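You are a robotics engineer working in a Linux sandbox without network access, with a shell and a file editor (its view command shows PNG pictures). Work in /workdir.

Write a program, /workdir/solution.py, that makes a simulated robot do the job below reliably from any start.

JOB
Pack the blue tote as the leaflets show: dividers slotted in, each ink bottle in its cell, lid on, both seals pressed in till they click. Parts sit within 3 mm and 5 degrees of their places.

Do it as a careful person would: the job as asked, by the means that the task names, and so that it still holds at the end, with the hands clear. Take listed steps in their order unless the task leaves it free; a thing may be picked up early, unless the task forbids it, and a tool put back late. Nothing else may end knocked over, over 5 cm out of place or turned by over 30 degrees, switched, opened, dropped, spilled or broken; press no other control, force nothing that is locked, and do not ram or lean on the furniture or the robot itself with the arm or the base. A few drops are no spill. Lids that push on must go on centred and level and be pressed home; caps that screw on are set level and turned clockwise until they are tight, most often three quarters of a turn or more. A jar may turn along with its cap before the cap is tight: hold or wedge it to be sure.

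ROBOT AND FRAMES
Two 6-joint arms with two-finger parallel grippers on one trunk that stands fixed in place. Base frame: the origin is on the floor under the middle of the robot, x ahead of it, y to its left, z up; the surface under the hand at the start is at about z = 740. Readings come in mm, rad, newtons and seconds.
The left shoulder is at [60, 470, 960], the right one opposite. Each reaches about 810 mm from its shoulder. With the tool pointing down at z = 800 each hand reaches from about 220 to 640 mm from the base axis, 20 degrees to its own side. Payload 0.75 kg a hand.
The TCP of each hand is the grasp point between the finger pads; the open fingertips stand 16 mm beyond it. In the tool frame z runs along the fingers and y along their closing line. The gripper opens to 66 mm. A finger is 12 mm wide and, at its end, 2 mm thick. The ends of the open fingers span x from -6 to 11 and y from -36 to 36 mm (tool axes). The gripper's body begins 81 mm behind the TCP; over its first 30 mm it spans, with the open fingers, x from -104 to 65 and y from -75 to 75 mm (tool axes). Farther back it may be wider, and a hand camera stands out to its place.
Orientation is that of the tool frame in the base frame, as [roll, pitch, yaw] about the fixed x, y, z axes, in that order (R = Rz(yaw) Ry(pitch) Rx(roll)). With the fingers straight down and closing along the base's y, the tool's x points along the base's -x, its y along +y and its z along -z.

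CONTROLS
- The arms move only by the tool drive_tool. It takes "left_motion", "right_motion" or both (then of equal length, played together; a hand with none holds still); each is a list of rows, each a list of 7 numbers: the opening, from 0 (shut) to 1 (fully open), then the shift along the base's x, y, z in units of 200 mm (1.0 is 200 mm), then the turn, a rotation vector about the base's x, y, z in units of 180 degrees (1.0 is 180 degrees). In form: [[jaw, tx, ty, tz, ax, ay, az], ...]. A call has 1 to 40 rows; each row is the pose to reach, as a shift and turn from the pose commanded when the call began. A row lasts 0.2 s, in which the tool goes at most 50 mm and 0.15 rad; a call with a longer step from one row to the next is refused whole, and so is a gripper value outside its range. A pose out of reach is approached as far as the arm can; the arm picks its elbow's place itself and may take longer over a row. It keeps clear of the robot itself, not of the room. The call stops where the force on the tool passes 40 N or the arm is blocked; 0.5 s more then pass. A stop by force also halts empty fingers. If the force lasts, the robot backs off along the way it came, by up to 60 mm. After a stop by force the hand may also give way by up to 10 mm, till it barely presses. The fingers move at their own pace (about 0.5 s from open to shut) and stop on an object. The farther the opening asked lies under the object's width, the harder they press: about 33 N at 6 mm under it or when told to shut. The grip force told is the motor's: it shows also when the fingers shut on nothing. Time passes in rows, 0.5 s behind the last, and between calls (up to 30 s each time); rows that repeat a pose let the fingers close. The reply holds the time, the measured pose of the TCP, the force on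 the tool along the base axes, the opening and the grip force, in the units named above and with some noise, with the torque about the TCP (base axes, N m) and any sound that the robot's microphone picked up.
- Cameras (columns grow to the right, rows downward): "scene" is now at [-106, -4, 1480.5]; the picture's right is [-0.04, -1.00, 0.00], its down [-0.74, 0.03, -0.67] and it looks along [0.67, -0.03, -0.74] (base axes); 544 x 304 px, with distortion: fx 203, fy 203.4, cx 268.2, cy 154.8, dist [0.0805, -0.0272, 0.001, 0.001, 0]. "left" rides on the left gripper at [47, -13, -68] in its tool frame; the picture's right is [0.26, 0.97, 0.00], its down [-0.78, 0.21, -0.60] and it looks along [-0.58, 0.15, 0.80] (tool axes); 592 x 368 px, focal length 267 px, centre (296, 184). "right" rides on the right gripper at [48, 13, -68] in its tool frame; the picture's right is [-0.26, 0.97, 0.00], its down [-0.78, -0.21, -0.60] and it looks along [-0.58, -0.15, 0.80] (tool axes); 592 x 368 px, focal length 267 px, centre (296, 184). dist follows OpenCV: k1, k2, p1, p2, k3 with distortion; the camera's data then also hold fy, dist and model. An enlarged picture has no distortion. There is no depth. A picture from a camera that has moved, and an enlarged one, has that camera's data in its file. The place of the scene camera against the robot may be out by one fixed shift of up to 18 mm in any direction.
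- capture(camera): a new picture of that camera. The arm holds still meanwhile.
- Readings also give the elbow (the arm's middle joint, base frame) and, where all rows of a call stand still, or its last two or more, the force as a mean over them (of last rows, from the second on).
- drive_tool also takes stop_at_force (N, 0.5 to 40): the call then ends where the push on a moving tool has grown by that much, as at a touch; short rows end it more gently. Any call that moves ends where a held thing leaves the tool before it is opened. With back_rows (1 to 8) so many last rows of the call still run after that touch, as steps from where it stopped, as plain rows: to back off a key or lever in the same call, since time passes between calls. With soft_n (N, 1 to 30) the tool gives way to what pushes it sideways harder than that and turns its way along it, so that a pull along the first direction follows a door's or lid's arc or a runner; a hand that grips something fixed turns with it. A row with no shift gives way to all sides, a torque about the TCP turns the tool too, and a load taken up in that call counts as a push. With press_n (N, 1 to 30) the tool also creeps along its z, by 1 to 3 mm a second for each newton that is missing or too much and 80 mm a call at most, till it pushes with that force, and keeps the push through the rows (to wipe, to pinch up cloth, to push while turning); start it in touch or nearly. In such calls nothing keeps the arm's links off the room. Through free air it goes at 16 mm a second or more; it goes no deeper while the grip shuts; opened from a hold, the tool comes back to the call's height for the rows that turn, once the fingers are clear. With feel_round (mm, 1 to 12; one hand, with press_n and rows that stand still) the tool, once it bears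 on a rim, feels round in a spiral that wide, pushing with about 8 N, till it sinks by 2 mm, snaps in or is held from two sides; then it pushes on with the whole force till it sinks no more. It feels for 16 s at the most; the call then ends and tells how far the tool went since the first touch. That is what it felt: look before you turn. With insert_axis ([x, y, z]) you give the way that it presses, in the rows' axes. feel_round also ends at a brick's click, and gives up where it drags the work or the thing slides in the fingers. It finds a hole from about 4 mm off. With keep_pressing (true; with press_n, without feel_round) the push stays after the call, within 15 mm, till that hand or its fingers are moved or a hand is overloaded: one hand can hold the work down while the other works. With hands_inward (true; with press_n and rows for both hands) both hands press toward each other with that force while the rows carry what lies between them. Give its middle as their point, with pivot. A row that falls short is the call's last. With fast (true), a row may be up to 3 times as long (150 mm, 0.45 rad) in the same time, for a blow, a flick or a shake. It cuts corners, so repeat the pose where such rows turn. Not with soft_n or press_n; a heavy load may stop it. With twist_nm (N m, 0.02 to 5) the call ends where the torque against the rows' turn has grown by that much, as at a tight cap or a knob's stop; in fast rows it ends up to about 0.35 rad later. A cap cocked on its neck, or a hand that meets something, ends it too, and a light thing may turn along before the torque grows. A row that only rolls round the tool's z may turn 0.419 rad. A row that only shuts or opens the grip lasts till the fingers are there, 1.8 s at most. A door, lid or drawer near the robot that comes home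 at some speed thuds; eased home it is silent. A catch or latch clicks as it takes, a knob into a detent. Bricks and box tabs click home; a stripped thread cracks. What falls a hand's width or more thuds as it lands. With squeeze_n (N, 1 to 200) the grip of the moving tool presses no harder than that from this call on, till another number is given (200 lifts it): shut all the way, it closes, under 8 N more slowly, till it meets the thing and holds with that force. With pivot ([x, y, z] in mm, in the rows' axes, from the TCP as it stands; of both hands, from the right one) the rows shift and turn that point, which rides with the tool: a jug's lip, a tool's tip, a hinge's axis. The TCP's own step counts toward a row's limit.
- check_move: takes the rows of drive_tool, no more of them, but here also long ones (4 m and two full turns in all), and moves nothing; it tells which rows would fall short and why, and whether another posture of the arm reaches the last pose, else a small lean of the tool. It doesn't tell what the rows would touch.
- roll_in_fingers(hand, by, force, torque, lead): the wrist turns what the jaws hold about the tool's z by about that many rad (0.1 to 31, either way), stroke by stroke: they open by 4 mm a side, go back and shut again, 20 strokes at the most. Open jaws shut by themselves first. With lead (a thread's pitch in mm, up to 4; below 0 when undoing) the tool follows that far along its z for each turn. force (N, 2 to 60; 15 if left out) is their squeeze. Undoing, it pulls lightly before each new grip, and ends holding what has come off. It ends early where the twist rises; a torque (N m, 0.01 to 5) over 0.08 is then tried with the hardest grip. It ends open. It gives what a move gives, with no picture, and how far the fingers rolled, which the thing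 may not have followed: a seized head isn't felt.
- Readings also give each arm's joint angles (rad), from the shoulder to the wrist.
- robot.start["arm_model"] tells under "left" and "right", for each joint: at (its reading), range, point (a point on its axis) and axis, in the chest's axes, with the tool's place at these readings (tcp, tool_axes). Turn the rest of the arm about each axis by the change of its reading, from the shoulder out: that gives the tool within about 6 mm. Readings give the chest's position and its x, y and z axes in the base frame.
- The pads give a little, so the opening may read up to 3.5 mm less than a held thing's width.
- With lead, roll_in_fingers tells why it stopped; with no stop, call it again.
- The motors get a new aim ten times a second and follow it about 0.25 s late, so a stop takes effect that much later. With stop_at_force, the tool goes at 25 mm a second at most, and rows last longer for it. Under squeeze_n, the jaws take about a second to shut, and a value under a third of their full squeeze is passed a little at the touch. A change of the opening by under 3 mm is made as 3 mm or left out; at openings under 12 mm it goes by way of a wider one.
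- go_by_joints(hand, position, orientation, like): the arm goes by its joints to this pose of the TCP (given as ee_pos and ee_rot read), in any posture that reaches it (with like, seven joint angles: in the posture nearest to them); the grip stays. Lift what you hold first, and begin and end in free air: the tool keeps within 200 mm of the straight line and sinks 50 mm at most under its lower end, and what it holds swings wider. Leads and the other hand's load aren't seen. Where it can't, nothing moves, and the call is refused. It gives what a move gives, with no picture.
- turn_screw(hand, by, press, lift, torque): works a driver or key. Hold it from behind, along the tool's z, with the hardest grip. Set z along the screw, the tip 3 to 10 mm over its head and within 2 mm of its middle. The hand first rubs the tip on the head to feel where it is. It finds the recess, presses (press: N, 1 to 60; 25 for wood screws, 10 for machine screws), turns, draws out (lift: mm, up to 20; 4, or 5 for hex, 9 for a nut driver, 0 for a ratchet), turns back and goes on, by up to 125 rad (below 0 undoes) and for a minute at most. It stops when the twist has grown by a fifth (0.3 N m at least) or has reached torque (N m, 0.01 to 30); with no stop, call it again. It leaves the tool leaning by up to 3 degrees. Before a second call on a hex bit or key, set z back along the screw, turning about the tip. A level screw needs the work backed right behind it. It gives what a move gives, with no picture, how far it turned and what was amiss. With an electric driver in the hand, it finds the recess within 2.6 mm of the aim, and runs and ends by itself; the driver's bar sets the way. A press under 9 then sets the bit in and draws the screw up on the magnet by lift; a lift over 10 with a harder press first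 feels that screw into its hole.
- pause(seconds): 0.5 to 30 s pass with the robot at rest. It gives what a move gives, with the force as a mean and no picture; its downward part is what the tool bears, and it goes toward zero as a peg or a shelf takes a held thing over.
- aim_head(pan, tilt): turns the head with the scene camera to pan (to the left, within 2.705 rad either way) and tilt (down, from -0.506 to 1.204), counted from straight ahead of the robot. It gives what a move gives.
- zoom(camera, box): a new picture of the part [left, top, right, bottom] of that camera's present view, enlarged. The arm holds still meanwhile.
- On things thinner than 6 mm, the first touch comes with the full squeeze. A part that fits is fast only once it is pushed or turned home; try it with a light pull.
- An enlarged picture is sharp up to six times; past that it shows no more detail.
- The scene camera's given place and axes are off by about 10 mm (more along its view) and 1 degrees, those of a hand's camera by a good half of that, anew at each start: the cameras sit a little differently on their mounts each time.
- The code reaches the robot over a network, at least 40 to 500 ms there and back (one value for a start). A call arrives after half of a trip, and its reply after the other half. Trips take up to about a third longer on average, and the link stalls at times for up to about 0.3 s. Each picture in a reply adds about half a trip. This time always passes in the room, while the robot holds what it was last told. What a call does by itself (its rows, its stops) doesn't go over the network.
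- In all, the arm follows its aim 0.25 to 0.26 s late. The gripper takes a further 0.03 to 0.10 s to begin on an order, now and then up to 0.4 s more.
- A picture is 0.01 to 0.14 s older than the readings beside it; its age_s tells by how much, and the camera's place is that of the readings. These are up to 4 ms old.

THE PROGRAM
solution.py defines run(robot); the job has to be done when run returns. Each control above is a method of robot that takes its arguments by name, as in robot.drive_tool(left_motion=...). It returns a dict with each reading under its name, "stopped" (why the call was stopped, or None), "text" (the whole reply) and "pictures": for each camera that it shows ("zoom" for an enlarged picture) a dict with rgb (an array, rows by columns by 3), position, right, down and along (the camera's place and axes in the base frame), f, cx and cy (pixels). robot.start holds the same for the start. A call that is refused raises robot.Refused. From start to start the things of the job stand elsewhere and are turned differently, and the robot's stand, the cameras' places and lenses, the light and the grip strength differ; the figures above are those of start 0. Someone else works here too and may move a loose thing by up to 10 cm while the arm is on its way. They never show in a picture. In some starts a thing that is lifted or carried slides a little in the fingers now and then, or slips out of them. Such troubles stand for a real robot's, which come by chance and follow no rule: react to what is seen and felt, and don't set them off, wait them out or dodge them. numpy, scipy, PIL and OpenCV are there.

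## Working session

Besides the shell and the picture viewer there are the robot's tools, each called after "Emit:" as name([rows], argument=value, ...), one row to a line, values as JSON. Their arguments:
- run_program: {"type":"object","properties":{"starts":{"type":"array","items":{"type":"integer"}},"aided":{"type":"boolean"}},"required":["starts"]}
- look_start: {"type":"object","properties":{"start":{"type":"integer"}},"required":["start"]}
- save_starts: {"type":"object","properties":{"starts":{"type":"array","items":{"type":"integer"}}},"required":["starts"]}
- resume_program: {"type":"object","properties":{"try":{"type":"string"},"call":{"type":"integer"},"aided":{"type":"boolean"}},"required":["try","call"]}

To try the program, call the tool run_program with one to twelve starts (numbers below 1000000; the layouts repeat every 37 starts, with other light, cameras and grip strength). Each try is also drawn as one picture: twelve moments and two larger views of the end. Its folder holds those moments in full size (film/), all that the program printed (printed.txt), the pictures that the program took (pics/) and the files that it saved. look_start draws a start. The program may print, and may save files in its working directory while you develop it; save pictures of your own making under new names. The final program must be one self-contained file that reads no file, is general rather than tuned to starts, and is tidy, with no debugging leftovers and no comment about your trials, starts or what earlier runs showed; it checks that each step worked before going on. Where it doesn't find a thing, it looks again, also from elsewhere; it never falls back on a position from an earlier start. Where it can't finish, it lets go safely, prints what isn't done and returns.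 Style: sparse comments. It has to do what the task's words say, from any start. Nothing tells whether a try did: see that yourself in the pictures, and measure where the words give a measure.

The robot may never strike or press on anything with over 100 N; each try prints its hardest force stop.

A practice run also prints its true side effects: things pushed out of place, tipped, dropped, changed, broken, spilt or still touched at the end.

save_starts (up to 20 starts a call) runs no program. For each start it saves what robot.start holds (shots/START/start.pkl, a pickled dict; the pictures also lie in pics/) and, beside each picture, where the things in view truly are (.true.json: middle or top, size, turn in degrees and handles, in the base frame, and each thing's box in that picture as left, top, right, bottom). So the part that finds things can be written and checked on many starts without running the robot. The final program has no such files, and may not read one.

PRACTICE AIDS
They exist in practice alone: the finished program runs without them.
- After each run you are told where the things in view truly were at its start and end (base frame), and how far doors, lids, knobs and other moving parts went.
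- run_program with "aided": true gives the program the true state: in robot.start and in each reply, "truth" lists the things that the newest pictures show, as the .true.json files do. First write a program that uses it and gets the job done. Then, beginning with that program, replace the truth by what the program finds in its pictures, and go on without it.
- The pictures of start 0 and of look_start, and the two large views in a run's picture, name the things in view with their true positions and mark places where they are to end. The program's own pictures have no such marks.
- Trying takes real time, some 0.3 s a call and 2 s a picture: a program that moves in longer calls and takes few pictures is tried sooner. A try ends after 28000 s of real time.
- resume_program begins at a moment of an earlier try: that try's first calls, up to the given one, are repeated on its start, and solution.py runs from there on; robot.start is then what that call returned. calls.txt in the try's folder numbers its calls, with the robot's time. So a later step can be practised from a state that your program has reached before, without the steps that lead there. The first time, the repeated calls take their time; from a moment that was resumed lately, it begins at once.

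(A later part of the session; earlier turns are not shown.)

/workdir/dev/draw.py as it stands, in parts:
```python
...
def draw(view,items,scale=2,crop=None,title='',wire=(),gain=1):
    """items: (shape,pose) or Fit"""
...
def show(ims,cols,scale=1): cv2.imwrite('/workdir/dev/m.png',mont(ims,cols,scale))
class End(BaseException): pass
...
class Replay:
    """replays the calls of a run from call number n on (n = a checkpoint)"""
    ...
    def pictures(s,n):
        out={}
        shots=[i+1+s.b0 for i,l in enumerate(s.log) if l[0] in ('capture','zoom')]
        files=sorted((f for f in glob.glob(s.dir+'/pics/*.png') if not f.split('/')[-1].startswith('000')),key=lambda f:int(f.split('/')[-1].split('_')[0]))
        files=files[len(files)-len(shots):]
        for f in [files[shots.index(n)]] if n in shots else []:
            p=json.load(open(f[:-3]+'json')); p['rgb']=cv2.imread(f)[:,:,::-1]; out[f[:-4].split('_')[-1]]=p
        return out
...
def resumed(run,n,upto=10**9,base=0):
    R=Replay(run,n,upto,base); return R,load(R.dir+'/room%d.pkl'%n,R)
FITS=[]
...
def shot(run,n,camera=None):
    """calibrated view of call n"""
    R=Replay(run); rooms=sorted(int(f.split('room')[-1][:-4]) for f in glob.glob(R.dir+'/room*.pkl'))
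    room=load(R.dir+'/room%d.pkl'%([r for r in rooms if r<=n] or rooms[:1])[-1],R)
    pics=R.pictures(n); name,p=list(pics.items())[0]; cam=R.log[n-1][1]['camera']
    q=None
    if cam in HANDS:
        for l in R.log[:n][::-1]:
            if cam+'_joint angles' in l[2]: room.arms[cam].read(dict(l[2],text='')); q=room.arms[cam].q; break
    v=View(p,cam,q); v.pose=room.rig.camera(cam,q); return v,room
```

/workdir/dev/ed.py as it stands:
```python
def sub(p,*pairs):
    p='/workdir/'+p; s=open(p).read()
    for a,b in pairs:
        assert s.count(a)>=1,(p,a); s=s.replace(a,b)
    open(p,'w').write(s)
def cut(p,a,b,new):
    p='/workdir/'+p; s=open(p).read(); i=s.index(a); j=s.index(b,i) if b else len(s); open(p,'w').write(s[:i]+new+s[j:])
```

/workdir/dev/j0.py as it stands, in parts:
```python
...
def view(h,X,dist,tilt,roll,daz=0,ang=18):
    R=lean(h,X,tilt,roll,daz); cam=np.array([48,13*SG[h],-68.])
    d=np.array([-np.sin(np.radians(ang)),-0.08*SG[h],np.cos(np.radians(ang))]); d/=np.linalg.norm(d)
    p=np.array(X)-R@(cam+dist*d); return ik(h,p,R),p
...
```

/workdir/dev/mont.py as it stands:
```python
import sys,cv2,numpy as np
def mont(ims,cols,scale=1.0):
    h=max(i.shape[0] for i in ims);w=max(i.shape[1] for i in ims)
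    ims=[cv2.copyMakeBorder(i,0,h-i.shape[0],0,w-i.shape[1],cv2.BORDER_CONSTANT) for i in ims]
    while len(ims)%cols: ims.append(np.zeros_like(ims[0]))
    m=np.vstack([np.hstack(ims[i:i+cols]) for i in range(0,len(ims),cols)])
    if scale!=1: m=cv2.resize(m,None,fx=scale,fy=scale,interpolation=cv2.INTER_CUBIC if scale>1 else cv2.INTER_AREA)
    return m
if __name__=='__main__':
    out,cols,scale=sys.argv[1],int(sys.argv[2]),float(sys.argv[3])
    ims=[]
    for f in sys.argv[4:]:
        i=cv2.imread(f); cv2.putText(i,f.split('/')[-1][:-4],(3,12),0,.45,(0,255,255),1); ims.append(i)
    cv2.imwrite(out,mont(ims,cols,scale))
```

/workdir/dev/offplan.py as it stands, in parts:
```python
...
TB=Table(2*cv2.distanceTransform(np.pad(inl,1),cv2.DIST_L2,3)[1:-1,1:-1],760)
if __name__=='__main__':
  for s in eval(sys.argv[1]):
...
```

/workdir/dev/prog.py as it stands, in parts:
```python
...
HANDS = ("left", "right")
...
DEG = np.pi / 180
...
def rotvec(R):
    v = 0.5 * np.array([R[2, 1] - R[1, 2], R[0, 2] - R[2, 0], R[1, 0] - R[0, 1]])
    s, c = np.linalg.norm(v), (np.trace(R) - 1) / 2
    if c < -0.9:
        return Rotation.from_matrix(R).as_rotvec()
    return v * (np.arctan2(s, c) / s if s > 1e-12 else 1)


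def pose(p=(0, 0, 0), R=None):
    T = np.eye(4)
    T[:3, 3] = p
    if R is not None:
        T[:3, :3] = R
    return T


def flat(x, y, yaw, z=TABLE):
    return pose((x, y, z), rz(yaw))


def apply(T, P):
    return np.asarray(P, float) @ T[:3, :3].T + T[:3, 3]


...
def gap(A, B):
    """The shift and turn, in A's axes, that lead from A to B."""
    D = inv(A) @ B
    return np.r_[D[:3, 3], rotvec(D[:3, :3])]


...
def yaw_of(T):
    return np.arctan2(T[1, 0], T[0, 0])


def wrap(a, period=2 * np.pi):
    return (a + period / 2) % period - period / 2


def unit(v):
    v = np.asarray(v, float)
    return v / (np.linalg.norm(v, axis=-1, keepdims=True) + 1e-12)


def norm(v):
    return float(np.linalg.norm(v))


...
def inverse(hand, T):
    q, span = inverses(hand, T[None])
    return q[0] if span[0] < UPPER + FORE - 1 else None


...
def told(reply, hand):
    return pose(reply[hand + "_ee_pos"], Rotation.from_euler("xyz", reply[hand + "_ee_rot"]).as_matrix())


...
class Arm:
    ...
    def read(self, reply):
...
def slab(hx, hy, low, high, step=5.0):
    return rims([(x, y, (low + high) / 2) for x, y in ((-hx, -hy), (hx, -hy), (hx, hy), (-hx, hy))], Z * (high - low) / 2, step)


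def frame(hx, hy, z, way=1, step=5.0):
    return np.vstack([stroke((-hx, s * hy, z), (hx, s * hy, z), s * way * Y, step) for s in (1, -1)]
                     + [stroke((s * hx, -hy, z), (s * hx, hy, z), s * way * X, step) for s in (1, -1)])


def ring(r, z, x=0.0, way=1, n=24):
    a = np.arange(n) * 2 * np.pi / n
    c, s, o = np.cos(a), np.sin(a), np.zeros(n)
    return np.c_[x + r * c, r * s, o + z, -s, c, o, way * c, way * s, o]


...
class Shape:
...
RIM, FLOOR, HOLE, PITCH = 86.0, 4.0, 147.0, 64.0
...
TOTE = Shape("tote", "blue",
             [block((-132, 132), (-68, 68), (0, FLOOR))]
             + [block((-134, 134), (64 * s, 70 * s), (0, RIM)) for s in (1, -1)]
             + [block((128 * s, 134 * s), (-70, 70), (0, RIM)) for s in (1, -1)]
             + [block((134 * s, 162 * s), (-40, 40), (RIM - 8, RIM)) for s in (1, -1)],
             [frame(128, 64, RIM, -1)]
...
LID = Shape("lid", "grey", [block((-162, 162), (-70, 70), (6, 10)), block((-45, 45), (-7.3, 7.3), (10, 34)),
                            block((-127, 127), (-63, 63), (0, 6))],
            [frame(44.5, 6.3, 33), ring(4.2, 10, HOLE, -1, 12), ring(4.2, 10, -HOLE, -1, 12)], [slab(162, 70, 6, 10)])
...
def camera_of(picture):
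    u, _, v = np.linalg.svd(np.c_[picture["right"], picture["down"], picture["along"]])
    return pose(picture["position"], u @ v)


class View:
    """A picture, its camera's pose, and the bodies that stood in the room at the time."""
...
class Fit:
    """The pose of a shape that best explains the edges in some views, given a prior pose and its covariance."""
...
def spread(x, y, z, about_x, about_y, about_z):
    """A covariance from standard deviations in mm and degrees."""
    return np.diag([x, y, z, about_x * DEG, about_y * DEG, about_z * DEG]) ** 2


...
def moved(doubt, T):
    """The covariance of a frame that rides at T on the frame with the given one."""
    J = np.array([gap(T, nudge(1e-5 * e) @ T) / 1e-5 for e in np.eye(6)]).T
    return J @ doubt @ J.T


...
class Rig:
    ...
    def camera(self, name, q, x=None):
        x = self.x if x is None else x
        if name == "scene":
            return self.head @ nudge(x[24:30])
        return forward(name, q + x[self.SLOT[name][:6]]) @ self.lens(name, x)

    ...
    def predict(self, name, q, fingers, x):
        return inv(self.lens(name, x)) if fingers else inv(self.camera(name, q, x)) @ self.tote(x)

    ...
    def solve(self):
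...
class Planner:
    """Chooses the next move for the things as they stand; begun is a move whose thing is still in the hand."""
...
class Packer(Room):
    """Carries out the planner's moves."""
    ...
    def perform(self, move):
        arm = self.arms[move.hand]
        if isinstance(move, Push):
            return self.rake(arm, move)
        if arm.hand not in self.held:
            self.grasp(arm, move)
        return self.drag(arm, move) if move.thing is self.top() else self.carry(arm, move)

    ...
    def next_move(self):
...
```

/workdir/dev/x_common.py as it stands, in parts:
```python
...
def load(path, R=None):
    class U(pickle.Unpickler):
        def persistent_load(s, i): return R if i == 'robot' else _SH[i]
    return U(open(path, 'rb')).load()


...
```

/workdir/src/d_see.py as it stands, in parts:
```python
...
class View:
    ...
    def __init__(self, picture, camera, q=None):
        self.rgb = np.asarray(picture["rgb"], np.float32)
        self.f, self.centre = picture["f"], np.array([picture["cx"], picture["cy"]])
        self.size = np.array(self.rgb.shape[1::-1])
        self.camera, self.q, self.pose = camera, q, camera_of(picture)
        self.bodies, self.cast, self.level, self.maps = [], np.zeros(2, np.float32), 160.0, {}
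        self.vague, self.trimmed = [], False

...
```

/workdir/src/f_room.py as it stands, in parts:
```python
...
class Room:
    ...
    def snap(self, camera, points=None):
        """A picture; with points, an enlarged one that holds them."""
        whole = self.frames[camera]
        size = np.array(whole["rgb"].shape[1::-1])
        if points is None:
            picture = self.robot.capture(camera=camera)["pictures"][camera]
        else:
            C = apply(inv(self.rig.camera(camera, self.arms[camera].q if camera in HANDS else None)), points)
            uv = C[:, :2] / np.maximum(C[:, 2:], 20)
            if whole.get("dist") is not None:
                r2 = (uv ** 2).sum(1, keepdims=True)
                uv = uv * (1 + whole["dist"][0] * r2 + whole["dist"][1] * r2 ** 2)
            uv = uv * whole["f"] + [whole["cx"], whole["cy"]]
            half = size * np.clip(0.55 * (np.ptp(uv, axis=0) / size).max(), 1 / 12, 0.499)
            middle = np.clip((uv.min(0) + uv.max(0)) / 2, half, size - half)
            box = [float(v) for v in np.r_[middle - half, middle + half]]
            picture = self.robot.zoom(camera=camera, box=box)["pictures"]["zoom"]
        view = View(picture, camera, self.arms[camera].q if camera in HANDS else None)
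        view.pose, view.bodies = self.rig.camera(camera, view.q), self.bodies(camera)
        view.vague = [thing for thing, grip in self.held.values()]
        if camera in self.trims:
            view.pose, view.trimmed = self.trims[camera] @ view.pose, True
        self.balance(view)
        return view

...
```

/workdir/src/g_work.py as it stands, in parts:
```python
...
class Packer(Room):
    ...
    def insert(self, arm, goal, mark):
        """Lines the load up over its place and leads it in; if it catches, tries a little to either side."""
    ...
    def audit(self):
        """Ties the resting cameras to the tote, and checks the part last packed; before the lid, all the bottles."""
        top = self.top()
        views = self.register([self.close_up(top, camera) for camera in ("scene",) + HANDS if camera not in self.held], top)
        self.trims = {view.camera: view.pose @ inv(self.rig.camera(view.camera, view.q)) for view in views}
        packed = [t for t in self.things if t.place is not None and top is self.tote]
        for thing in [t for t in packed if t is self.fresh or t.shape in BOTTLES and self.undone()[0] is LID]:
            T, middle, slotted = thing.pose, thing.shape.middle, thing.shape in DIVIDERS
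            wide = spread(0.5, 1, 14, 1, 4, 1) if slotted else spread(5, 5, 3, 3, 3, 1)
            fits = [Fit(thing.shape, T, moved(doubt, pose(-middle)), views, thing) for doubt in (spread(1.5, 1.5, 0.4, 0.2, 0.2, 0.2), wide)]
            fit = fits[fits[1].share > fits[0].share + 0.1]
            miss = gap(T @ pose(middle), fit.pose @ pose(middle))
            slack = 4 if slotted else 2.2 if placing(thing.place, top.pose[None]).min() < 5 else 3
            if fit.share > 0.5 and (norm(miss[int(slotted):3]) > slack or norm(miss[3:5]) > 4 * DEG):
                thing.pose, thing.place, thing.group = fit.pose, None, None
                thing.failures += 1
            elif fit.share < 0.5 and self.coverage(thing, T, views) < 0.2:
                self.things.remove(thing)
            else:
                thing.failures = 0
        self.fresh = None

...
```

```bash
cd /workdir && cat > /tmp/lidlab.py <<'EOF'
exec(open('/workdir/dev/draw.py').read())
D=load('/tmp/lidfits.pkl')
def prep(d):
    vs=[]
    for v in d['views']:
        w=copy.copy(v); w.rgb=v.rgb.astype(np.float32); w.maps={}; vs.append(w)
    return vs
def err(d,T):
    t,o=d['t'],d['o']
    Tt=flat(*t['centre'][:2],yaw_of(d['tote'])+wrap(t['yaw']*DEG-yaw_of(d['tote']),np.pi))
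    true=apply(inv(Tt),o['centre']); est=apply(inv(d['tote'])@T,LID.middle)
    return np.r_[est-true, np.arccos(min(1,(inv(d['tote'])@T)[2,2]))/DEG-o['tilt']]
def shape(edges,plates):
    s=Shape('lid','grey',LID.solids,edges,plates); return s
base=[frame(44.5, 6.3, 33), ring(4.2, 10, HOLE, -1, 12), ring(4.2, 10, -HOLE, -1, 12)]
if __name__=='__main__':
    V={'old':LID,'top':shape(base+[frame(162,70,10)],[]),'both':shape(base+[frame(162,70,10)],[slab(162,70,6,10)])}
    for k,d in enumerate(D):
        if not d['held'] or len(d['views'])<2: continue
        if k and D[k-1]['n']==d['n']: continue
        vs=prep(d); s=''
        for name,sh in V.items():
            f=Fit(sh,d['prior'],d['doubt'],vs,'lid'); s+=' | %s %.2f %s'%(name,f.share,err(d,f.pose).round(1))
        FITS.clear()
        print(k,d['run'][-3:],''.join(v.camera[0] for v in vs),s.replace('  ',' '))
EOF
timeout 570 python /tmp/lidlab.py
```

```text
2 399 sl  | old 0.00 [3.1 0.5 0.6 0.3] | top 0.00 [3.1 0.5 0.6 0.3] | both 0.00 [3.1 0.5 0.6 0.3]
4 399 sl  | old 0.00 [-0.2 -0.6 -0.5 0.1] | top 0.00 [-0.2 -0.6 -0.5 0.1] | both 0.00 [-0.2 -0.6 -0.5 0.1]
6 399 sl  | old 0.00 [ 0.5 -0.1 0.5 0.4] | top 0.00 [ 0.5 -0.1 0.5 0.4] | both 0.00 [ 0.5 -0.1 0.5 0.4]
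8 399 sl  | old 0.00 [-0.2 -0.6 0.6 -0.3] | top 0.00 [-0.2 -0.6 0.6 -0.3] | both 0.00 [-0.2 -0.6 0.6 -0.3]
10 399 sl  | old 0.00 [ 0.5 -0.9 1.5 -0.9] | top 0.00 [ 0.5 -0.9 1.5 -0.9] | both 0.00 [ 0.5 -0.9 1.5 -0.9]
12 399 sl  | old 0.00 [-0.5 -1.3 1.2 -0.7] | top 0.00 [-0.5 -1.3 1.2 -0.7] | both 0.00 [-0.5 -1.3 1.2 -0.7]
16 403 sl  | old 0.00 [ 0. -0.5 3.3 0.1] | top 0.00 [ 0. -0.5 3.3 0.1] | both 0.00 [ 0. -0.5 3.3 0.1]
18 403 sl  | old 0.00 [ 0.9 0.3 1.2 -0.7] | top 0.00 [ 0.9 0.3 1.2 -0.7] | both 0.00 [ 0.9 0.3 1.2 -0.7]
20 403 sl  | old 0.00 [ 0.  1.5 0.6 -0.8] | top 0.00 [ 0.  1.5 0.6 -0.8] | both 0.00 [ 0.  1.5 0.6 -0.8]
24 407 sl  | old 0.00 [ 1.1 1. -0.9 0.4] | top 0.00 [ 1.1 1. -0.9 0.4] | both 0.00 [ 1.1 1. -0.9 0.4]
26 407 sl  | old 0.00 [-0.2 1.6 2.1 -1.8] | top 0.00 [-0.2 1.6 2.1 -1.8] | both 0.00 [-0.2 1.6 2.1 -1.8]
28 407 sl  | old 0.00 [ 0.7 2.3 2.2 -1.6] | top 0.00 [ 0.7 2.3 2.2 -1.6] | both 0.00 [ 0.7 2.3 2.2 -1.6]
30 407 sl  | old 0.00 [ 0.7 1.5 2.3 -0.5] | top 0.00 [ 0.7 1.5 2.3 -0.5] | both 0.00 [ 0.7 1.5 2.3 -0.5]
32 407 sl  | old 0.00 [ 0.4 1.8 1.7 -0.9] | top 0.00 [ 0.4 1.8 1.7 -0.9] | both 0.00 [ 0.4 1.8 1.7 -0.9]
34 407 sl  | old 0.00 [ 0.3 2.7 2.2 -2.6] | top 0.00 [ 0.3 2.7 2.2 -2.6] | both 0.00 [ 0.3 2.7 2.2 -2.6]
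36 407 sl  | old 0.00 [ 0.5 2.3 3.6 -2.6] | top 0.00 [ 0.5 2.3 3.6 -2.6] | both 0.00 [ 0.5 2.3 3.6 -2.6]
38 407 sl  | old 0.00 [ 1.2 2.  3.5 -2.9] | top 0.00 [ 1.2 2.  3.5 -2.9] | both 0.00 [ 1.2 2.  3.5 -2.9]
40 407 sl  | old 0.00 [ 0.8 3.1 3.9 -2.5] | top 0.00 [ 0.8 3.1 3.9 -2.5] | both 0.00 [ 0.8 3.1 3.9 -2.5]
42 407 sl  | old 0.00 [ 0.  2.6 0.9 -1.5] | top 0.00 [ 0.  2.6 0.9 -1.5] | both 0.00 [ 0.  2.6 0.9 -1.5]
44 407 sl  | old 0.00 [-0.3 -0.6 0.4 -0.6] | top 0.00 [-0.3 -0.6 0.4 -0.6] | both 0.00 [-0.3 -0.6 0.4 -0.6]
46 407 sl  | old 0.00 [-0.9 -0.7 1. -0.8] | top 0.00 [-0.9 -0.7 1. -0.8] | both 0.00 [-0.9 -0.7 1. -0.8]
50 408 sl  | old 0.00 [ 0.9 0.7 -1.2 0.1] | top 0.00 [ 0.9 0.7 -1.2 0.1] | both 0.00 [ 0.9 0.7 -1.2 0.1]
52 408 sl  | old 0.00 [ 0. -1.5 0.4 0.2] | top 0.00 [ 0. -1.5 0.4 0.2] | both 0.00 [ 0. -1.5 0.4 0.2]
54 408 sl  | old 0.00 [-0.1 -1.4 0.1 -0.9] | top 0.00 [-0.1 -1.4 0.1 -0.9] | both 0.00 [-0.1 -1.4 0.1 -0.9]
58 411 sl  | old 0.00 [ 0.6 -0.2 0.  0.1] | top 0.00 [ 0.6 -0.2 0.  0.1] | both 0.00 [ 0.6 -0.2 0.  0.1]
60 411 sl  | old 0.00 [ 0.3 -0.7 -0.1 0.1] | top 0.00 [ 0.3 -0.7 -0.1 0.1] | both 0.00 [ 0.3 -0.7 -0.1 0.1]
62 411 sl  | old 0.00 [-0. -0.4 0.4 0.2] | top 0.00 [-0. -0.4 0.4 0.2] | both 0.00 [-0. -0.4 0.4 0.2]
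66 414 sl  | old 0.00 [3.2 0.7 3.8 0.2] | top 0.00 [3.2 0.7 3.8 0.2] | both 0.00 [3.2 0.7 3.8 0.2]
68 414 sl  | old 0.00 [ 0.5 0.6 0.4 -1.9] | top 0.00 [ 0.5 0.6 0.4 -1.9] | both 0.00 [ 0.5 0.6 0.4 -1.9]
70 414 sl  | old 0.00 [-0.4 1.4 0.8 -1.8] | top 0.00 [-0.4 1.4 0.8 -1.8] | both 0.00 [-0.4 1.4 0.8 -1.8]
74 416 sl  | old 0.00 [-1. -0.2 -0.6 -0.5] | top 0.00 [-1. -0.2 -0.6 -0.5] | both 0.00 [-1. -0.2 -0.6 -0.5]
76 416 sl  | old 0.00 [-0.6 1.3 1.7 0.3] | top 0.00 [-0.6 1.3 1.7 0.3] | both 0.00 [-0.6 1.3 1.7 0.3]
78 416 sl  | old 0.00 [-0.4 0.7 1.3 0.4] | top 0.00 [-0.4 0.7 1.3 0.4] | both 0.00 [-0.4 0.7 1.3 0.4]
82 418 sl  | old 0.00 [1.1 0.1 0.6 0.1] | top 0.00 [1.1 0.1 0.6 0.1] | both 0.00 [1.1 0.1 0.6 0.1]
84 418 sl  | old 0.00 [ 0.3 -0.8 -0.2 0.2] | top 0.00 [ 0.3 -0.8 -0.2 0.2] | both 0.00 [ 0.3 -0.8 -0.2 0.2]
86 418 sl  | old 0.00 [ 0.6 -0.4 1.3 0.1] | top 0.00 [ 0.6 -0.4 1.3 0.1] | both 0.00 [ 0.6 -0.4 1.3 0.1]
90 420 sl  | old 0.00 [-2.3 0.8 -1.2 -0.7] | top 0.00 [-2.3 0.8 -1.2 -0.7] | both 0.00 [-2.3 0.8 -1.2 -0.7]
92 420 sl  | old 0.00 [ 0.2 -0.1 0.9 0. ] | top 0.00 [ 0.2 -0.1 0.9 0. ] | both 0.00 [ 0.2 -0.1 0.9 0. ]
94 420 sl  | old 0.00 [ 0. -0.3 0.4 -0.8] | top 0.00 [ 0. -0.3 0.4 -0.8] | both 0.00 [ 0. -0.3 0.4 -0.8]
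98 422 sl  | old 0.00 [-0.8 -0.9 0.1 -0.7] | top 0.00 [-0.8 -0.9 0.1 -0.7] | both 0.00 [-0.8 -0.9 0.1 -0.7]
100 422 sl  | old 0.00 [-0. -1.3 0.7 0.1] | top 0.00 [-0. -1.3 0.7 0.1] | both 0.00 [-0. -1.3 0.7 0.1]
102 422 sl  | old 0.00 [ 0.1 -1.1 -0.7 0.3] | top 0.00 [ 0.1 -1.1 -0.7 0.3] | both 0.00 [ 0.1 -1.1 -0.7 0.3]
106 424 sl  | old 0.00 [0.5 0.9 1.2 0.1] | top 0.00 [0.5 0.9 1.2 0.1] | both 0.00 [0.5 0.9 1.2 0.1]
108 424 sl  | old 0.00 [0.1 0.8 0.5 0. ] | top 0.00 [0.1 0.8 0.5 0. ] | both 0.00 [0.1 0.8 0.5 0. ]
110 424 sl  | old 0.00 [ 0.3 0.1 0.2 -0.7] | top 0.00 [ 0.3 0.1 0.2 -0.7] | both 0.00 [ 0.3 0.1 0.2 -0.7]
```

```bash
cd /workdir && sed -i "s/w.maps={}; vs.append(w)/w.maps={}; w.bodies=[(sys.intern(a),b,c) for a,b,c in v.bodies]; vs.append(w)/" /tmp/lidlab.py && python - <<'EOF'
s=open('/tmp/lidlab.py').read()
s=s[:s.index("if __name__")]+'''
def bench(V,verbose=()):
    res={n:[] for n in V}
    for k,d in enumerate(D):
        if not d['held'] or len(d['views'])<2: continue
        if k and D[k-1]['n']==d['n']: continue
        vs=prep(d); s=''
        for name,sh in V.items():
            fs=[Fit(sh,d['prior'],e['doubt'],vs,'lid') for e in (d,D[k+1])]; f=fs[fs[1].share>fs[0].share+.1]
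            res[name].append(np.r_[f.share,err(d,f.pose)]); s+='|%s %.2f %s'%(name,f.share,' '.join('%.1f'%x for x in err(d,f.pose)))
        FITS.clear()
        if d['run'][-3:] in verbose: print(k,d['run'][-3:],s)
    for n,r in res.items():
        r=np.array(r); print(n,'share',np.percentile(r[:,0],[0,10,50]).round(2),'mean',r[:,1:].mean(0).round(2),'rms',np.sqrt((r[:,1:]**2).mean(0)).round(2),'max',np.abs(r[:,1:]).max(0).round(1))
if __name__=='__main__':
    bench({'old':LID,'top':shape(base+[frame(162,70,10)],[]),'both':shape(base+[frame(162,70,10)],[slab(162,70,6,10)])},('407','414'))
'''
open('/tmp/lidlab.py','w').write(s)
EOF
timeout 570 python /tmp/lidlab.py
```

```text
24 407 |old 0.84 -0.2 1.7 1.6 1.5|top 0.86 0.0 2.0 -0.5 0.2|both 0.83 -0.1 2.4 2.3 1.4
26 407 |old 0.82 -0.1 2.0 1.8 -1.7|top 0.85 0.1 2.3 -0.1 -0.6|both 0.83 -0.0 2.4 2.2 -1.8
28 407 |old 0.85 0.7 2.5 2.1 -1.2|top 0.86 1.0 2.7 -0.0 0.3|both 0.84 0.8 2.8 2.2 -1.0
30 407 |old 0.87 0.5 1.8 2.0 -0.5|top 0.89 1.1 2.4 2.4 0.0|both 0.83 0.5 2.1 2.1 -0.4
32 407 |old 0.82 0.6 1.7 2.3 -0.5|top 0.85 0.8 1.9 0.2 0.1|both 0.82 0.7 2.1 2.7 -0.6
34 407 |old 0.79 0.8 2.9 4.3 -2.6|top 0.81 0.6 3.1 2.3 -1.7|both 0.81 0.4 2.8 2.0 -1.8
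36 407 |old 0.80 0.4 2.3 3.5 -2.4|top 0.86 0.7 2.5 1.5 -1.4|both 0.82 0.1 2.3 1.2 -1.7
38 407 |old 0.80 1.1 2.2 3.2 -2.8|top 0.86 1.3 2.5 1.4 -1.5|both 0.82 0.8 2.3 1.3 -1.6
40 407 |old 0.87 0.6 2.6 2.0 -2.0|top 0.83 0.7 3.1 2.3 -1.6|both 0.85 0.7 2.9 2.2 -1.8
42 407 |old 0.99 -0.6 -0.2 -0.0 0.0|top 1.00 -0.1 0.2 0.4 0.2|both 0.97 -0.2 0.1 0.2 0.2
44 407 |old 0.99 -0.8 -0.6 0.6 -0.5|top 0.97 -0.8 -0.1 1.0 -0.3|both 0.97 -0.8 -0.3 0.8 -0.4
46 407 |old 0.97 -0.1 -0.7 0.2 -0.6|top 1.00 -0.0 -0.4 0.2 -0.3|both 0.99 -0.0 -0.4 0.2 -0.3
66 414 |old 0.82 0.2 1.7 0.9 1.8|top 0.81 0.9 1.9 -1.4 0.3|both 0.72 0.3 2.1 -1.2 0.3
68 414 |old 0.81 0.0 0.8 0.4 -1.6|top 0.83 0.6 1.2 -1.5 -0.6|both 0.78 0.1 1.4 -1.1 -0.6
70 414 |old 0.84 0.0 0.9 0.1 -1.7|top 0.83 -0.2 1.8 0.9 -1.3|both 0.81 -0.1 1.8 0.9 -1.4
old share [0.79 0.82 0.94] mean [ 0.11  0.36  0.93 -0.28] rms [0.44 1.24 1.38 1.03] max [1.1 2.9 4.3 2.8]
top share [0.81 0.84 0.98] mean [ 0.34  0.83  0.38 -0.06] rms [0.59 1.37 1.01 0.62] max [1.3 3.1 2.4 1.7]
both share [0.72 0.82 0.95] mean [ 0.16  0.73  0.73 -0.18] rms [0.42 1.37 1.21 0.76] max [1.1 2.9 2.7 1.8]
```

```bash
cd /workdir && cat > /tmp/t3.py <<'EOF'
exec(open('/workdir/dev/draw.py').read())
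for run,a,b in (('038_start407',880,1014),('038_start414',730,790)):
    R=Replay(run); ref=None; told_=None
    for n in range(1,b):
        name,k,r=R.log[n-1][:3]
        if 'left_motion' in k: told_=told(r,'left'); 
        if n<a: continue
        if 'left_motion' in k: print(n,'left drive t',r['time_s'])
        if name in('zoom','capture') and k['camera']=='left':
            p=list(R.pictures(n).values())[0]; C=camera_of(p)
            if ref is None: ref=C
            print(run[-3:],n,name,gap(ref,C)*[1,1,1,57,57,57], (inv(told_)@C)[:3,3])
EOF
python /tmp/t3.py
```

```text
880 left drive t 1313.8
881 left drive t 1315.2
882 left drive t 1317.8
883 left drive t 1319.1
884 left drive t 1320.5
885 left drive t 1322.1
886 left drive t 1324.1
887 left drive t 1329.7
888 left drive t 1331.1
407 894 zoom [ 0. -0.  0. -0. -0.  0.] [ 47.81 -13.22 -68.13]
407 912 zoom [-0.24  0.29  0.2  -0.19 -0.14 -0.03] [ 47.41 -13.36 -68.14]
407 922 zoom [-0.24  0.29  0.2  -0.2  -0.16 -0.03] [ 47.41 -13.36 -68.14]
407 933 zoom [-0.24  0.29  0.2  -0.21 -0.17 -0.02] [ 47.41 -13.36 -68.14]
407 937 zoom [-0.24  0.29  0.2  -0.21 -0.17 -0.02] [ 47.41 -13.36 -68.14]
407 942 zoom [-0.24  0.29  0.2  -0.21 -0.18 -0.02] [ 47.41 -13.36 -68.14]
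407 953 zoom [-0.18  0.26  0.27 -0.21 -0.19 -0.01] [ 47.41 -13.29 -68.07]
407 957 zoom [-0.18  0.26  0.27 -0.21 -0.19 -0.01] [ 47.41 -13.29 -68.07]
407 967 zoom [-0.18  0.26  0.27 -0.21 -0.2  -0.  ] [ 47.41 -13.29 -68.07]
407 974 zoom [-0.18  0.26  0.27 -0.21 -0.2  -0.  ] [ 47.41 -13.29 -68.07]
407 982 zoom [-0.18  0.26  0.27 -0.21 -0.2   0.  ] [ 47.41 -13.29 -68.07]
407 987 zoom [-0.18  0.26  0.27 -0.21 -0.21  0.01] [ 47.41 -13.29 -68.07]
407 994 zoom [-0.18  0.26  0.27 -0.21 -0.21  0.01] [ 47.41 -13.29 -68.07]
407 1003 zoom [-0.18  0.26  0.27 -0.21 -0.21  0.01] [ 47.41 -13.29 -68.07]
414 745 zoom [-0.  0.  0.  0.  0. -0.] [ 47.28 -13.02 -69.71]
747 left drive t 1364.2
414 748 zoom [  39.6  -338.15  298.27   17.6   -59.72   83.1 ] [ 47.23 -12.61 -68.89]
749 left drive t 1367.2
414 750 capture [  39.36 -355.89  319.83   18.77  -61.03   83.74] [ 47.91 -12.98 -68.67]
752 left drive t 1370.2
753 left drive t 1372.6
754 left drive t 1374.2
755 left drive t 1376.0
756 left drive t 1378.1
757 left drive t 1379.7
758 left drive t 1381.3
759 left drive t 1383.1
760 left drive t 1385.3
761 left drive t 1394.2
762 left drive t 1400.6
414 763 capture [ 65.08   1.89 297.35  22.09  46.35 -76.06] [ 47.72 -11.98 -68.85]
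766 left drive t 1405.9
767 left drive t 1407.6
768 left drive t 1409.2
769 left drive t 1410.8
414 770 capture [ 72.89   3.8  302.85  25.79  45.44 -76.85] [ 48.05 -12.46 -68.63]
773 left drive t 1415.5
774 left drive t 1417.2
775 left drive t 1418.8
776 left drive t 1420.5
777 left drive t 1422.2
778 left drive t 1424.7
414 779 capture [ 82.48   1.82 311.2   27.17  45.1  -77.43] [ 47.81 -11.9  -68.45]
782 left drive t 1429.2
783 left drive t 1431.3
784 left drive t 1433.3
785 left drive t 1435.4
786 left drive t 1437.4
787 left drive t 1439.4
788 left drive t 1441.4
789 left drive t 1443.5
```

```bash
cd /workdir && cat > /tmp/t4.py <<'EOF'
exec(open('/workdir/dev/draw.py').read())
for run in ('038_start407','038_start414','038_start404','038_start420'):
    R=Replay(run); room=load(sorted(glob.glob(R.dir+'/room*.pkl'),key=lambda f:int(f.split('room')[-1][:-4]))[0],R)
    last={}; rows=[]; lastn={}
    shots=[i+1 for i,l in enumerate(R.log) if l[0] in ('capture','zoom')]
    files=sorted((f for f in glob.glob(R.dir+'/pics/*.json') if not f.split('/')[-1].startswith('000') and 'true' not in f),key=lambda f:int(f.split('/')[-1].split('_')[0]))
    files=files[len(files)-len(shots):]
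    for n,(name,k,r) in enumerate([l[:3] for l in R.log],1):
        for h in HANDS:
            if h+'_motion' in k: last[h]=told(r,h); lastn[h]=n
        if name in('zoom','capture') and k['camera'] in last:
            h=k['camera']; p=json.load(open(files[shots.index(n)])); d=gap(last[h],camera_of(p)@inv(room.rig.mount[h]))*[1,1,1,57.3,57.3,57.3]
            rows.append(np.r_[n-lastn[h],h=='left',d])
    rows=np.array(rows)
    for h in (1,0):
      for a,b in ((1,1),(2,5),(6,15),(16,999)):
        x=rows[(rows[:,0]>=a)&(rows[:,0]<=b)&(rows[:,1]==h),2:]
        if len(x): print(run[-3:],h,a,len(x),'mean',x.mean(0),'sd',x.std(0))
print(p)
print(R.log[shots[-3]-1][2].keys())
EOF
python /tmp/t4.py
```

```text
407 1 1 57 mean [-0.69 -0.29 -0.11  0.03 -0.03 -0.05] sd [0.38 0.36 0.31 0.06 0.04 0.03]
407 1 2 6 mean [-0.78 -0.77 -0.06  0.09 -0.04 -0.09] sd [0.24 0.39 0.19 0.08 0.02 0.03]
407 1 6 14 mean [-0.09 -0.64  0.25  0.02 -0.02 -0.05] sd [0.15 0.19 0.14 0.04 0.02 0.04]
407 1 16 36 mean [-0.09 -0.87  0.21  0.16 -0.12  0.14] sd [0.93 0.11 0.21 0.02 0.11 0.1 ]
407 0 1 57 mean [-0.26 -1.32  0.28  0.03  0.02 -0.01] sd [0.5  0.68 0.32 0.06 0.04 0.03]
407 0 2 2 mean [-1.38 -1.97 -0.04  0.3  -0.14  0.05] sd [0.1  0.08 0.09 0.01 0.01 0.  ]
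407 0 6 11 mean [-0.18 -0.68  0.54 -0.04 -0.    0.  ] sd [0.19 0.17 0.14 0.04 0.03 0.05]
407 0 16 31 mean [-0.86 -0.86  0.12 -0.18 -0.04  0.01] sd [0.12 0.11 0.23 0.04 0.05 0.06]
414 1 1 66 mean [ 0.02 -0.14 -0.08 -0.02  0.04  0.02] sd [0.39 0.45 0.23 0.07 0.06 0.04]
414 1 6 14 mean [ 0.18 -0.11 -0.31  0.   -0.    0.03] sd [0.15 0.15 0.21 0.03 0.02 0.04]
414 1 16 9 mean [-0.24 -0.66 -1.27  0.13 -0.09  0.24] sd [0.33 0.53 0.46 0.02 0.09 0.13]
414 0 1 20 mean [ 1.34  0.15  0.16  0.04 -0.05  0.02] sd [0.92 0.87 0.74 0.12 0.12 0.05]
414 0 6 2 mean [ 0.47  0.22 -0.48  0.03 -0.06  0.  ] sd [0.02 0.06 0.02 0.02 0.02 0.  ]
414 0 16 46 mean [ 0.21  0.82 -1.62  0.11 -0.2  -0.17] sd [0.08 0.1  0.07 0.05 0.01 0.02]
404 1 1 33 mean [-0.72 -0.01  0.06  0.07 -0.01  0.02] sd [0.4  0.32 0.23 0.06 0.06 0.04]
404 1 2 14 mean [-0.56 -0.17  0.26  0.06 -0.02  0.03] sd [0.51 0.23 0.4  0.04 0.06 0.04]
404 1 6 6 mean [-0.06 -0.17  0.68  0.07 -0.03 -0.02] sd [0.15 0.3  0.2  0.04 0.05 0.07]
404 1 16 40 mean [ 0.28 -0.31  1.    0.16  0.08  0.05] sd [0.37 0.31 0.31 0.04 0.08 0.06]
404 0 1 84 mean [-0.03 -0.58  0.14 -0.   -0.02 -0.02] sd [0.65 0.75 0.41 0.08 0.09 0.06]
404 0 2 8 mean [-0.29 -0.32  0.25  0.01 -0.01 -0.06] sd [0.26 0.22 0.42 0.01 0.05 0.04]
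404 0 6 15 mean [-0.04 -0.14  0.39  0.07  0.    0.01] sd [0.14 0.17 0.23 0.04 0.05 0.03]
404 0 16 5 mean [-0.42  0.14 -0.49  0.05 -0.15 -0.03] sd [0.52 0.53 0.92 0.16 0.21 0.12]
420 1 1 35 mean [ 0.3   0.02 -0.09 -0.05  0.02  0.02] sd [0.52 0.34 0.23 0.07 0.11 0.05]
420 1 2 2 mean [ 0.47 -0.39 -0.15  0.01  0.01  0.04] sd [0.35 0.51 0.03 0.   0.07 0.05]
420 1 6 9 mean [ 0.01 -0.66 -0.43 -0.02 -0.06  0.07] sd [0.14 0.12 0.15 0.03 0.04 0.04]
420 1 16 43 mean [-0.09 -0.99 -0.45  0.07 -0.01 -0.07] sd [0.41 0.3  0.22 0.04 0.03 0.04]
420 0 1 67 mean [ 0.18  0.84 -0.61  0.03  0.05  0.01] sd [0.7  0.69 0.38 0.09 0.12 0.05]
420 0 6 13 mean [ 0.2   0.15 -1.02 -0.04  0.11 -0.  ] sd [0.14 0.13 0.16 0.04 0.05 0.04]
420 0 16 15 mean [-0.4  -0.18 -1.33 -0.07 -0.02  0.14] sd [0.8  0.73 0.46 0.03 0.11 0.17]
{'position': [363.2, 350.6, 1187.5], 'right': [-0.2602, 0.58, -0.772], 'down': [0.7728, 0.6043, 0.1935], 'along': [0.5788, -0.5463, -0.6055], 'f': 856.7, 'cx': 305.5, 'cy': 514.7, 'age_s': 0.033}
dict_keys(['stopped', 'text', '4.28 times; it has an f, cx and cy of its own', 'truth'])
```

```bash
cd /workdir && cat > /tmp/t5.py <<'EOF'
exec(open('/workdir/dev/draw.py').read())
tot=[]
for d in sorted(glob.glob('/workdir/runs/038_*')):
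    run=d.split('/')[-1]
    R=Replay(run); rooms=sorted(glob.glob(R.dir+'/room*.pkl'),key=lambda f:int(f.split('room')[-1][:-4])); room=load(rooms[0],R); n0=int(rooms[0].split('room')[-1][:-4])
    shots=[i+1 for i,l in enumerate(R.log) if l[0] in ('capture','zoom')]
    files=sorted((f for f in glob.glob(R.dir+'/pics/*.json') if not f.split('/')[-1].startswith('000') and 'true' not in f),key=lambda f:int(f.split('/')[-1].split('_')[0]))
    files=files[len(files)-len(shots):]
    Q={h:[] for h in HANDS}
    for n in shots:
        if n<n0 and R.log[n-1][1]['camera'] in HANDS:
            h=R.log[n-1][1]['camera']; Q[h].append(inverse(h,camera_of(json.load(open(files[shots.index(n)])))@inv(room.rig.mount[h])))
    out=[]
    for variant in (0,1):
        rig=copy.deepcopy(room.rig)
        if variant: rig.seen=[((h,q if q is None else min(Q[h],key=lambda p:norm(p-q)),f),T,I) for (h,q,f),T,I in rig.seen]
        for i in range(3): rig.solve()
        m=np.array([gap(rig.predict(*key,rig.x),T) for key,T,I in rig.seen if key[0]!='scene' and not key[2]])
        chi=[gap(rig.predict(*key,rig.x),T)@I@gap(rig.predict(*key,rig.x),T) for key,T,I in rig.seen if key[0]!='scene' and not key[2]]
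        out.append(np.r_[np.sqrt((m[:,:3]**2).mean(0)),np.mean(chi)]); 
        if variant: print(run[-3:],out[0],out[1],'offset change',(rig.x[:6]-room.rig.x[:6])/DEG)
EOF
python /tmp/t5.py; grep -n "camera_of\|picture" bak/v*/f_room.py | grep -i "inverse\|mount" | head
```

```text
399 [0.3  0.28 0.18 0.97] [0.34 0.27 0.35 1.23] offset change [ 0.02  0.06 -0.05 -0.   -0.04 -0.03]
403 [0.28 0.44 0.32 1.52] [0.33 0.35 0.43 2.53] offset change [-0.07  0.1  -0.05  0.03 -0.02  0.04]
404 [0.5  0.86 0.63 5.96] [0.7  0.71 0.5  6.27] offset change [-0.1   0.04 -0.05 -0.04 -0.04  0.03]
407 [0.42 0.72 0.73 5.81] [0.42 0.84 0.92 7.94] offset change [-0.18  0.05 -0.02  0.01 -0.01 -0.11]
408 [0.23 0.19 0.19 1.05] [0.41 0.6  0.73 4.71] offset change [-0.12  0.08 -0.05 -0.01 -0.04  0.11]
411 [0.16 0.49 0.32 1.74] [0.35 0.65 0.32 2.59] offset change [ 0.15  0.01  0.05  0.   -0.01  0.07]
414 [0.54 0.41 0.47 2.2 ] [0.37 0.5  0.22 2.15] offset change [ 0.16  0.01 -0.02 -0.02 -0.01  0.15]
416 [0.34 0.33 0.22 1.54] [0.38 0.56 0.58 4.14] offset change [ 0.09 -0.02  0.02 -0.01 -0.02 -0.14]
418 [0.29 0.41 0.28 2.17] [0.34 0.49 0.31 3.18] offset change [ 0.14  0.    0.1  -0.01 -0.05 -0.04]
420 [0.46 0.39 0.44 2.34] [0.29 0.41 0.29 2.3 ] offset change [ 0.26  0.06 -0.07 -0.   -0.03  0.11]
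422 [0.25 0.43 0.27 1.  ] [0.45 0.49 0.45 3.72] offset change [ 0.17  0.01  0.01 -0.03 -0.01 -0.02]
424 [0.52 0.62 0.51 0.78] [0.53 0.69 0.46 2.51] offset change [-0.1   0.1  -0.06  0.   -0.02  0.03]
```

```bash
cd /workdir && cat > /tmp/t6.py <<'EOF'
exec(open('/workdir/dev/draw.py').read())
_v=View.__init__
def vi(s,picture,*a): _v(s,picture,*a); s.told=camera_of(picture)
View.__init__=vi
_r=Packer.register; st={}; rows=[]
def reg(s,views,mark):
    if not s.held:
        r=_r(s,views,mark); st.update({v.camera:(v.told,v.pose.copy()) for v in r}); return r
    for v in views:
        if v.camera in HANDS and v.trimmed and v.camera in st and mark.shape is TOTE:
            told0,P0=st[v.camera]; A=v.pose.copy(); B=P0@inv(told0)@v.told
            f=Fit(TOTE,mark.pose,moved(spread(2,2,1,.2,.2,.3),pose(-TOTE.middle)),[v],mark)
            if f.count>150:
                Tc=inv(A)@f.pose; c=TOTE.middle*[1,1,2]
                e=lambda P:(apply(P@Tc,c)-apply(mark.pose,c))
                ray=unit(apply(mark.pose,c)-A[:3,3]); lat=lambda x:norm(x-ray*(x@ray))
                rows.append((lat(e(A)),lat(e(B)),norm(rotvec((inv(told0)@v.told)[:3,:3]))/DEG))
    raise End()
Packer.register=reg
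Planner_next=Planner.next
for d in sorted(glob.glob('/workdir/runs/038_*'))[int(sys.argv[1])::2]:
    L=open(d+'/log.txt').read().split('\n'); cps=[]; prev=None
    for l in L:
        if l.startswith('CHECKPOINT'): c=int(l.split()[1])
        if l.startswith('MOVE'):
            h=l.split()[1]
            if 'place None' not in l and 'PUSH' not in l and 'seal' not in l and ' lid ' not in l: cps.append((c,prev!=h))
            prev=h
    for c,fresh in [x for x in cps if x[1]]+[x for x in cps if not x[1]][:1]:
        run=d.split('/')[-1]; R,room=resumed(run,c); st.clear(); n=len(rows)
        try: room.perform(room.next_move())
        except (End,Trouble) as e: pass
        FITS.clear()
        if len(rows)>n: print(run[-3:],c,int(fresh),np.round(rows[-1],2),end='; ',flush=True)
print(); print(np.sqrt(np.mean(np.array(rows)**2,0)))
EOF
(timeout 550 python /tmp/t6.py 0 > /tmp/o0 2>&1 &  timeout 550 python /tmp/t6.py 1 > /tmp/o1 2>&1; wait); cat /tmp/o0 /tmp/o1
```

```text
399 43 1 [1.14 0.21 0.14]; 399 290 1 [1.09 0.07 0.15]; 399 180 0 [0.08 0.08 0.01]; 404 599 1 [0.93 0.09 0.09]; 404 835 1 [0.76 0.02 0.09]; 404 136 0 [0.89 0.03 0.07]; 408 408 1 [0.1  0.34 0.12]; 408 783 1 [1.01 0.12 0.11]; 408 874 1 [1.66 0.15 0.1 ]; 408 124 0 [0.81 0.1  0.07]; 414 42 1 [0.88 0.07 0.08]; 414 115 0 [0.14 0.12 0.01]; 418 440 1 [1.46 0.15 0.11]; 418 525 1 [1.68 0.36 0.13]; 418 607 1 [1.5  0.08 0.12]; 418 701 1 [1.6  0.32 0.15]; 418 784 1 [1.78 0.19 0.13]; 418 875 1 [1.54 0.08 0.16]; 418 954 1 [1.29 0.01 0.15]; 418 136 0 [0.3  0.06 0.02]; 422 45 1 [1.48 0.12 0.25]; 422 339 1 [0.84 0.08 0.07]; 422 559 1 [0.38 0.18 0.1 ]; 422 609 1 [1.06 0.07 0.09]; 422 776 1 [0.43 0.08 0.2 ]; 422 127 0 [0.03 0.1  0.01]; 
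[1.1  0.16 0.12]
403 383 1 [0.61 0.54 0.08]; 403 90 0 [0.41 0.03 0.1 ]; 407 479 1 [0.79 0.15 0.08]; 407 109 0 [1.   0.11 0.1 ]; 411 453 1 [0.16 0.02 0.11]; 411 806 1 [1.27 0.34 0.13]; 411 164 0 [1.25 0.26 0.14]; 416 42 1 [0.06 0.06 0.02]; 416 499 1 [0.5  0.05 0.09]; 416 692 1 [0.55 0.11 0.11]; 416 737 1 [0.71 0.04 0.09]; 416 142 0 [0.15 0.14 0.  ]; 420 164 1 [0.91 0.24 0.07]; 420 523 1 [1.34 0.17 0.15]; 420 708 1 [1.03 0.21 0.09]; 420 796 1 [0.5  0.1  0.09]; 420 880 1 [1.02 0.16 0.11]; 420 254 0 [0.11 0.14 0.01]; 424 88 0 [0.77 0.04 0.09]; 
[0.8 0.2 0.1]
```

```bash
cd /workdir && cat > /tmp/e3.py <<'EOF'
import sys; sys.path.insert(0,'/workdir/dev')
from ed import *
sub('src/d_see.py',
('''        self.camera, self.q, self.pose = camera, q, camera_of(picture)
''','''        self.camera, self.q = camera, q
        self.pose = self.told = camera_of(picture)
'''))
sub('src/f_room.py',
('''self.trims[camera] @ view.pose, True''','''self.trims[camera] @ view.told, True'''))
sub('src/g_work.py',
('''view.pose @ inv(self.rig.camera(view.camera, view.q)) for view in views}''','''view.pose @ inv(view.told) for view in views}'''))
EOF
python /tmp/e3.py && python dev/build.py dev/x_common.py dev/x_spy.py dev/x_6.py && timeout 500 python /tmp/collect_lid.py 2>&1 | tail -20 | tr '\n' ';'; timeout 270 python /tmp/lidlab.py
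```

```text
038_start399 897 End(924, 'drive_tool');399 4;403 12;404 12;038_start407 889 End(939, 'drive_tool');407 28;408 36;411 44;038_start414 689 End(719, 'drive_tool');414 48;416 56;418 64;420 72;422 80;038_start424 763 End(798, 'capture');424 86;14 407 |old 0.98 -0.7 -0.6 0.3 0.3|top 1.00 -0.2 -0.0 0.7 0.1|both 0.94 -0.3 -0.2 0.6 0.0
16 407 |old 0.99 -0.7 -0.4 0.6 -0.6|top 1.00 -0.2 0.1 0.9 -0.4|both 0.96 -0.3 -0.1 0.8 -0.4
18 407 |old 0.94 0.7 0.1 0.6 0.4|top 1.00 0.6 0.3 0.6 0.6|both 0.97 0.6 0.3 0.6 0.6
20 407 |old 0.97 0.4 -0.8 0.3 0.3|top 1.00 0.4 -0.3 0.6 0.6|both 0.99 0.4 -0.5 0.5 0.5
22 407 |old 0.99 -0.6 -0.2 -0.0 0.0|top 1.00 -0.1 0.2 0.4 0.2|both 0.97 -0.2 0.0 0.2 0.2
24 407 |old 0.99 -0.8 -0.6 0.6 -0.5|top 1.00 -0.3 -0.1 0.9 -0.1|both 0.97 -0.8 -0.3 0.9 -0.4
26 407 |old 0.97 -0.1 -0.8 0.1 -0.6|top 1.00 -0.1 -0.5 0.1 -0.3|both 0.99 -0.1 -0.5 0.1 -0.3
46 414 |old 0.99 -0.2 0.1 0.5 0.4|top 0.98 0.1 1.2 1.4 0.4|both 0.95 -0.0 1.4 1.8 0.5
old share [0.87 0.94 0.98] mean [-0.04 -0.43  0.35  0.07] rms [0.4  0.64 0.58 0.38] max [0.9 1.4 1.3 1.1]
top share [0.97 0.98 1.  ] mean [0.18 0.13 0.64 0.14] rms [0.41 0.46 0.81 0.34] max [1.1 1.2 1.9 0.6]
both share [0.87 0.93 0.97] mean [ 0.11 -0.04  0.55  0.1 ] rms [0.4  0.47 0.73 0.32] max [1.1 1.4 1.8 0.6]
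```

```bash
cd /workdir && cat > /tmp/t7.py <<'EOF'
exec(open('/workdir/dev/draw.py').read())
R=Replay('038_start404')
ims=[]
for n in range(696,702):
    if R.log[n-1][0] in('zoom','capture'): print(n,R.log[n-1][1])
for n in list(range(699,702))+list(range(760,790)):
    if R.log[n-1][0]=='zoom' and R.log[n-1][1]['camera'] in HANDS and R.log[n-2][0]=='zoom' and R.log[n-2][1]['camera']!=R.log[n-1][1]['camera']:
        for m in ([n-1,n] if R.log[n-1][1]['camera']=='left' else [n]):
            p=list(R.pictures(m).values())[0]; im=cv2.resize(p['rgb'][:,:,::-1].copy(),(592,368)); cv2.putText(im,str(m),(3,12),0,.45,(0,255,255),1); ims.append(im)
show(ims[:6],3)
EOF
python /tmp/t7.py
```

```text
696 {'camera': 'scene', 'box': [91.1213934229687, 115.34206075512813, 283.5816281071, 222.89336837273092]}
697 {'camera': 'scene', 'box': [254.07537735993378, 114.67978105708448, 447.4635396112458, 222.74963643281768]}
698 {'camera': 'scene', 'box': [262.0954764647596, 132.32720108666695, 353.74326620522345, 183.5421424122203]}
699 {'camera': 'scene', 'box': [214.25019062820587, 145.49389402158081, 304.9168572948725, 196.1605606882475]}
700 {'camera': 'scene', 'box': [262.09865334313395, 132.32609728969615, 353.74292326748434, 183.53907165918608]}
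701 {'camera': 'left', 'box': [228.40208973584507, 28.500348486973763, 436.40711934699993, 157.80077229931325]}
```

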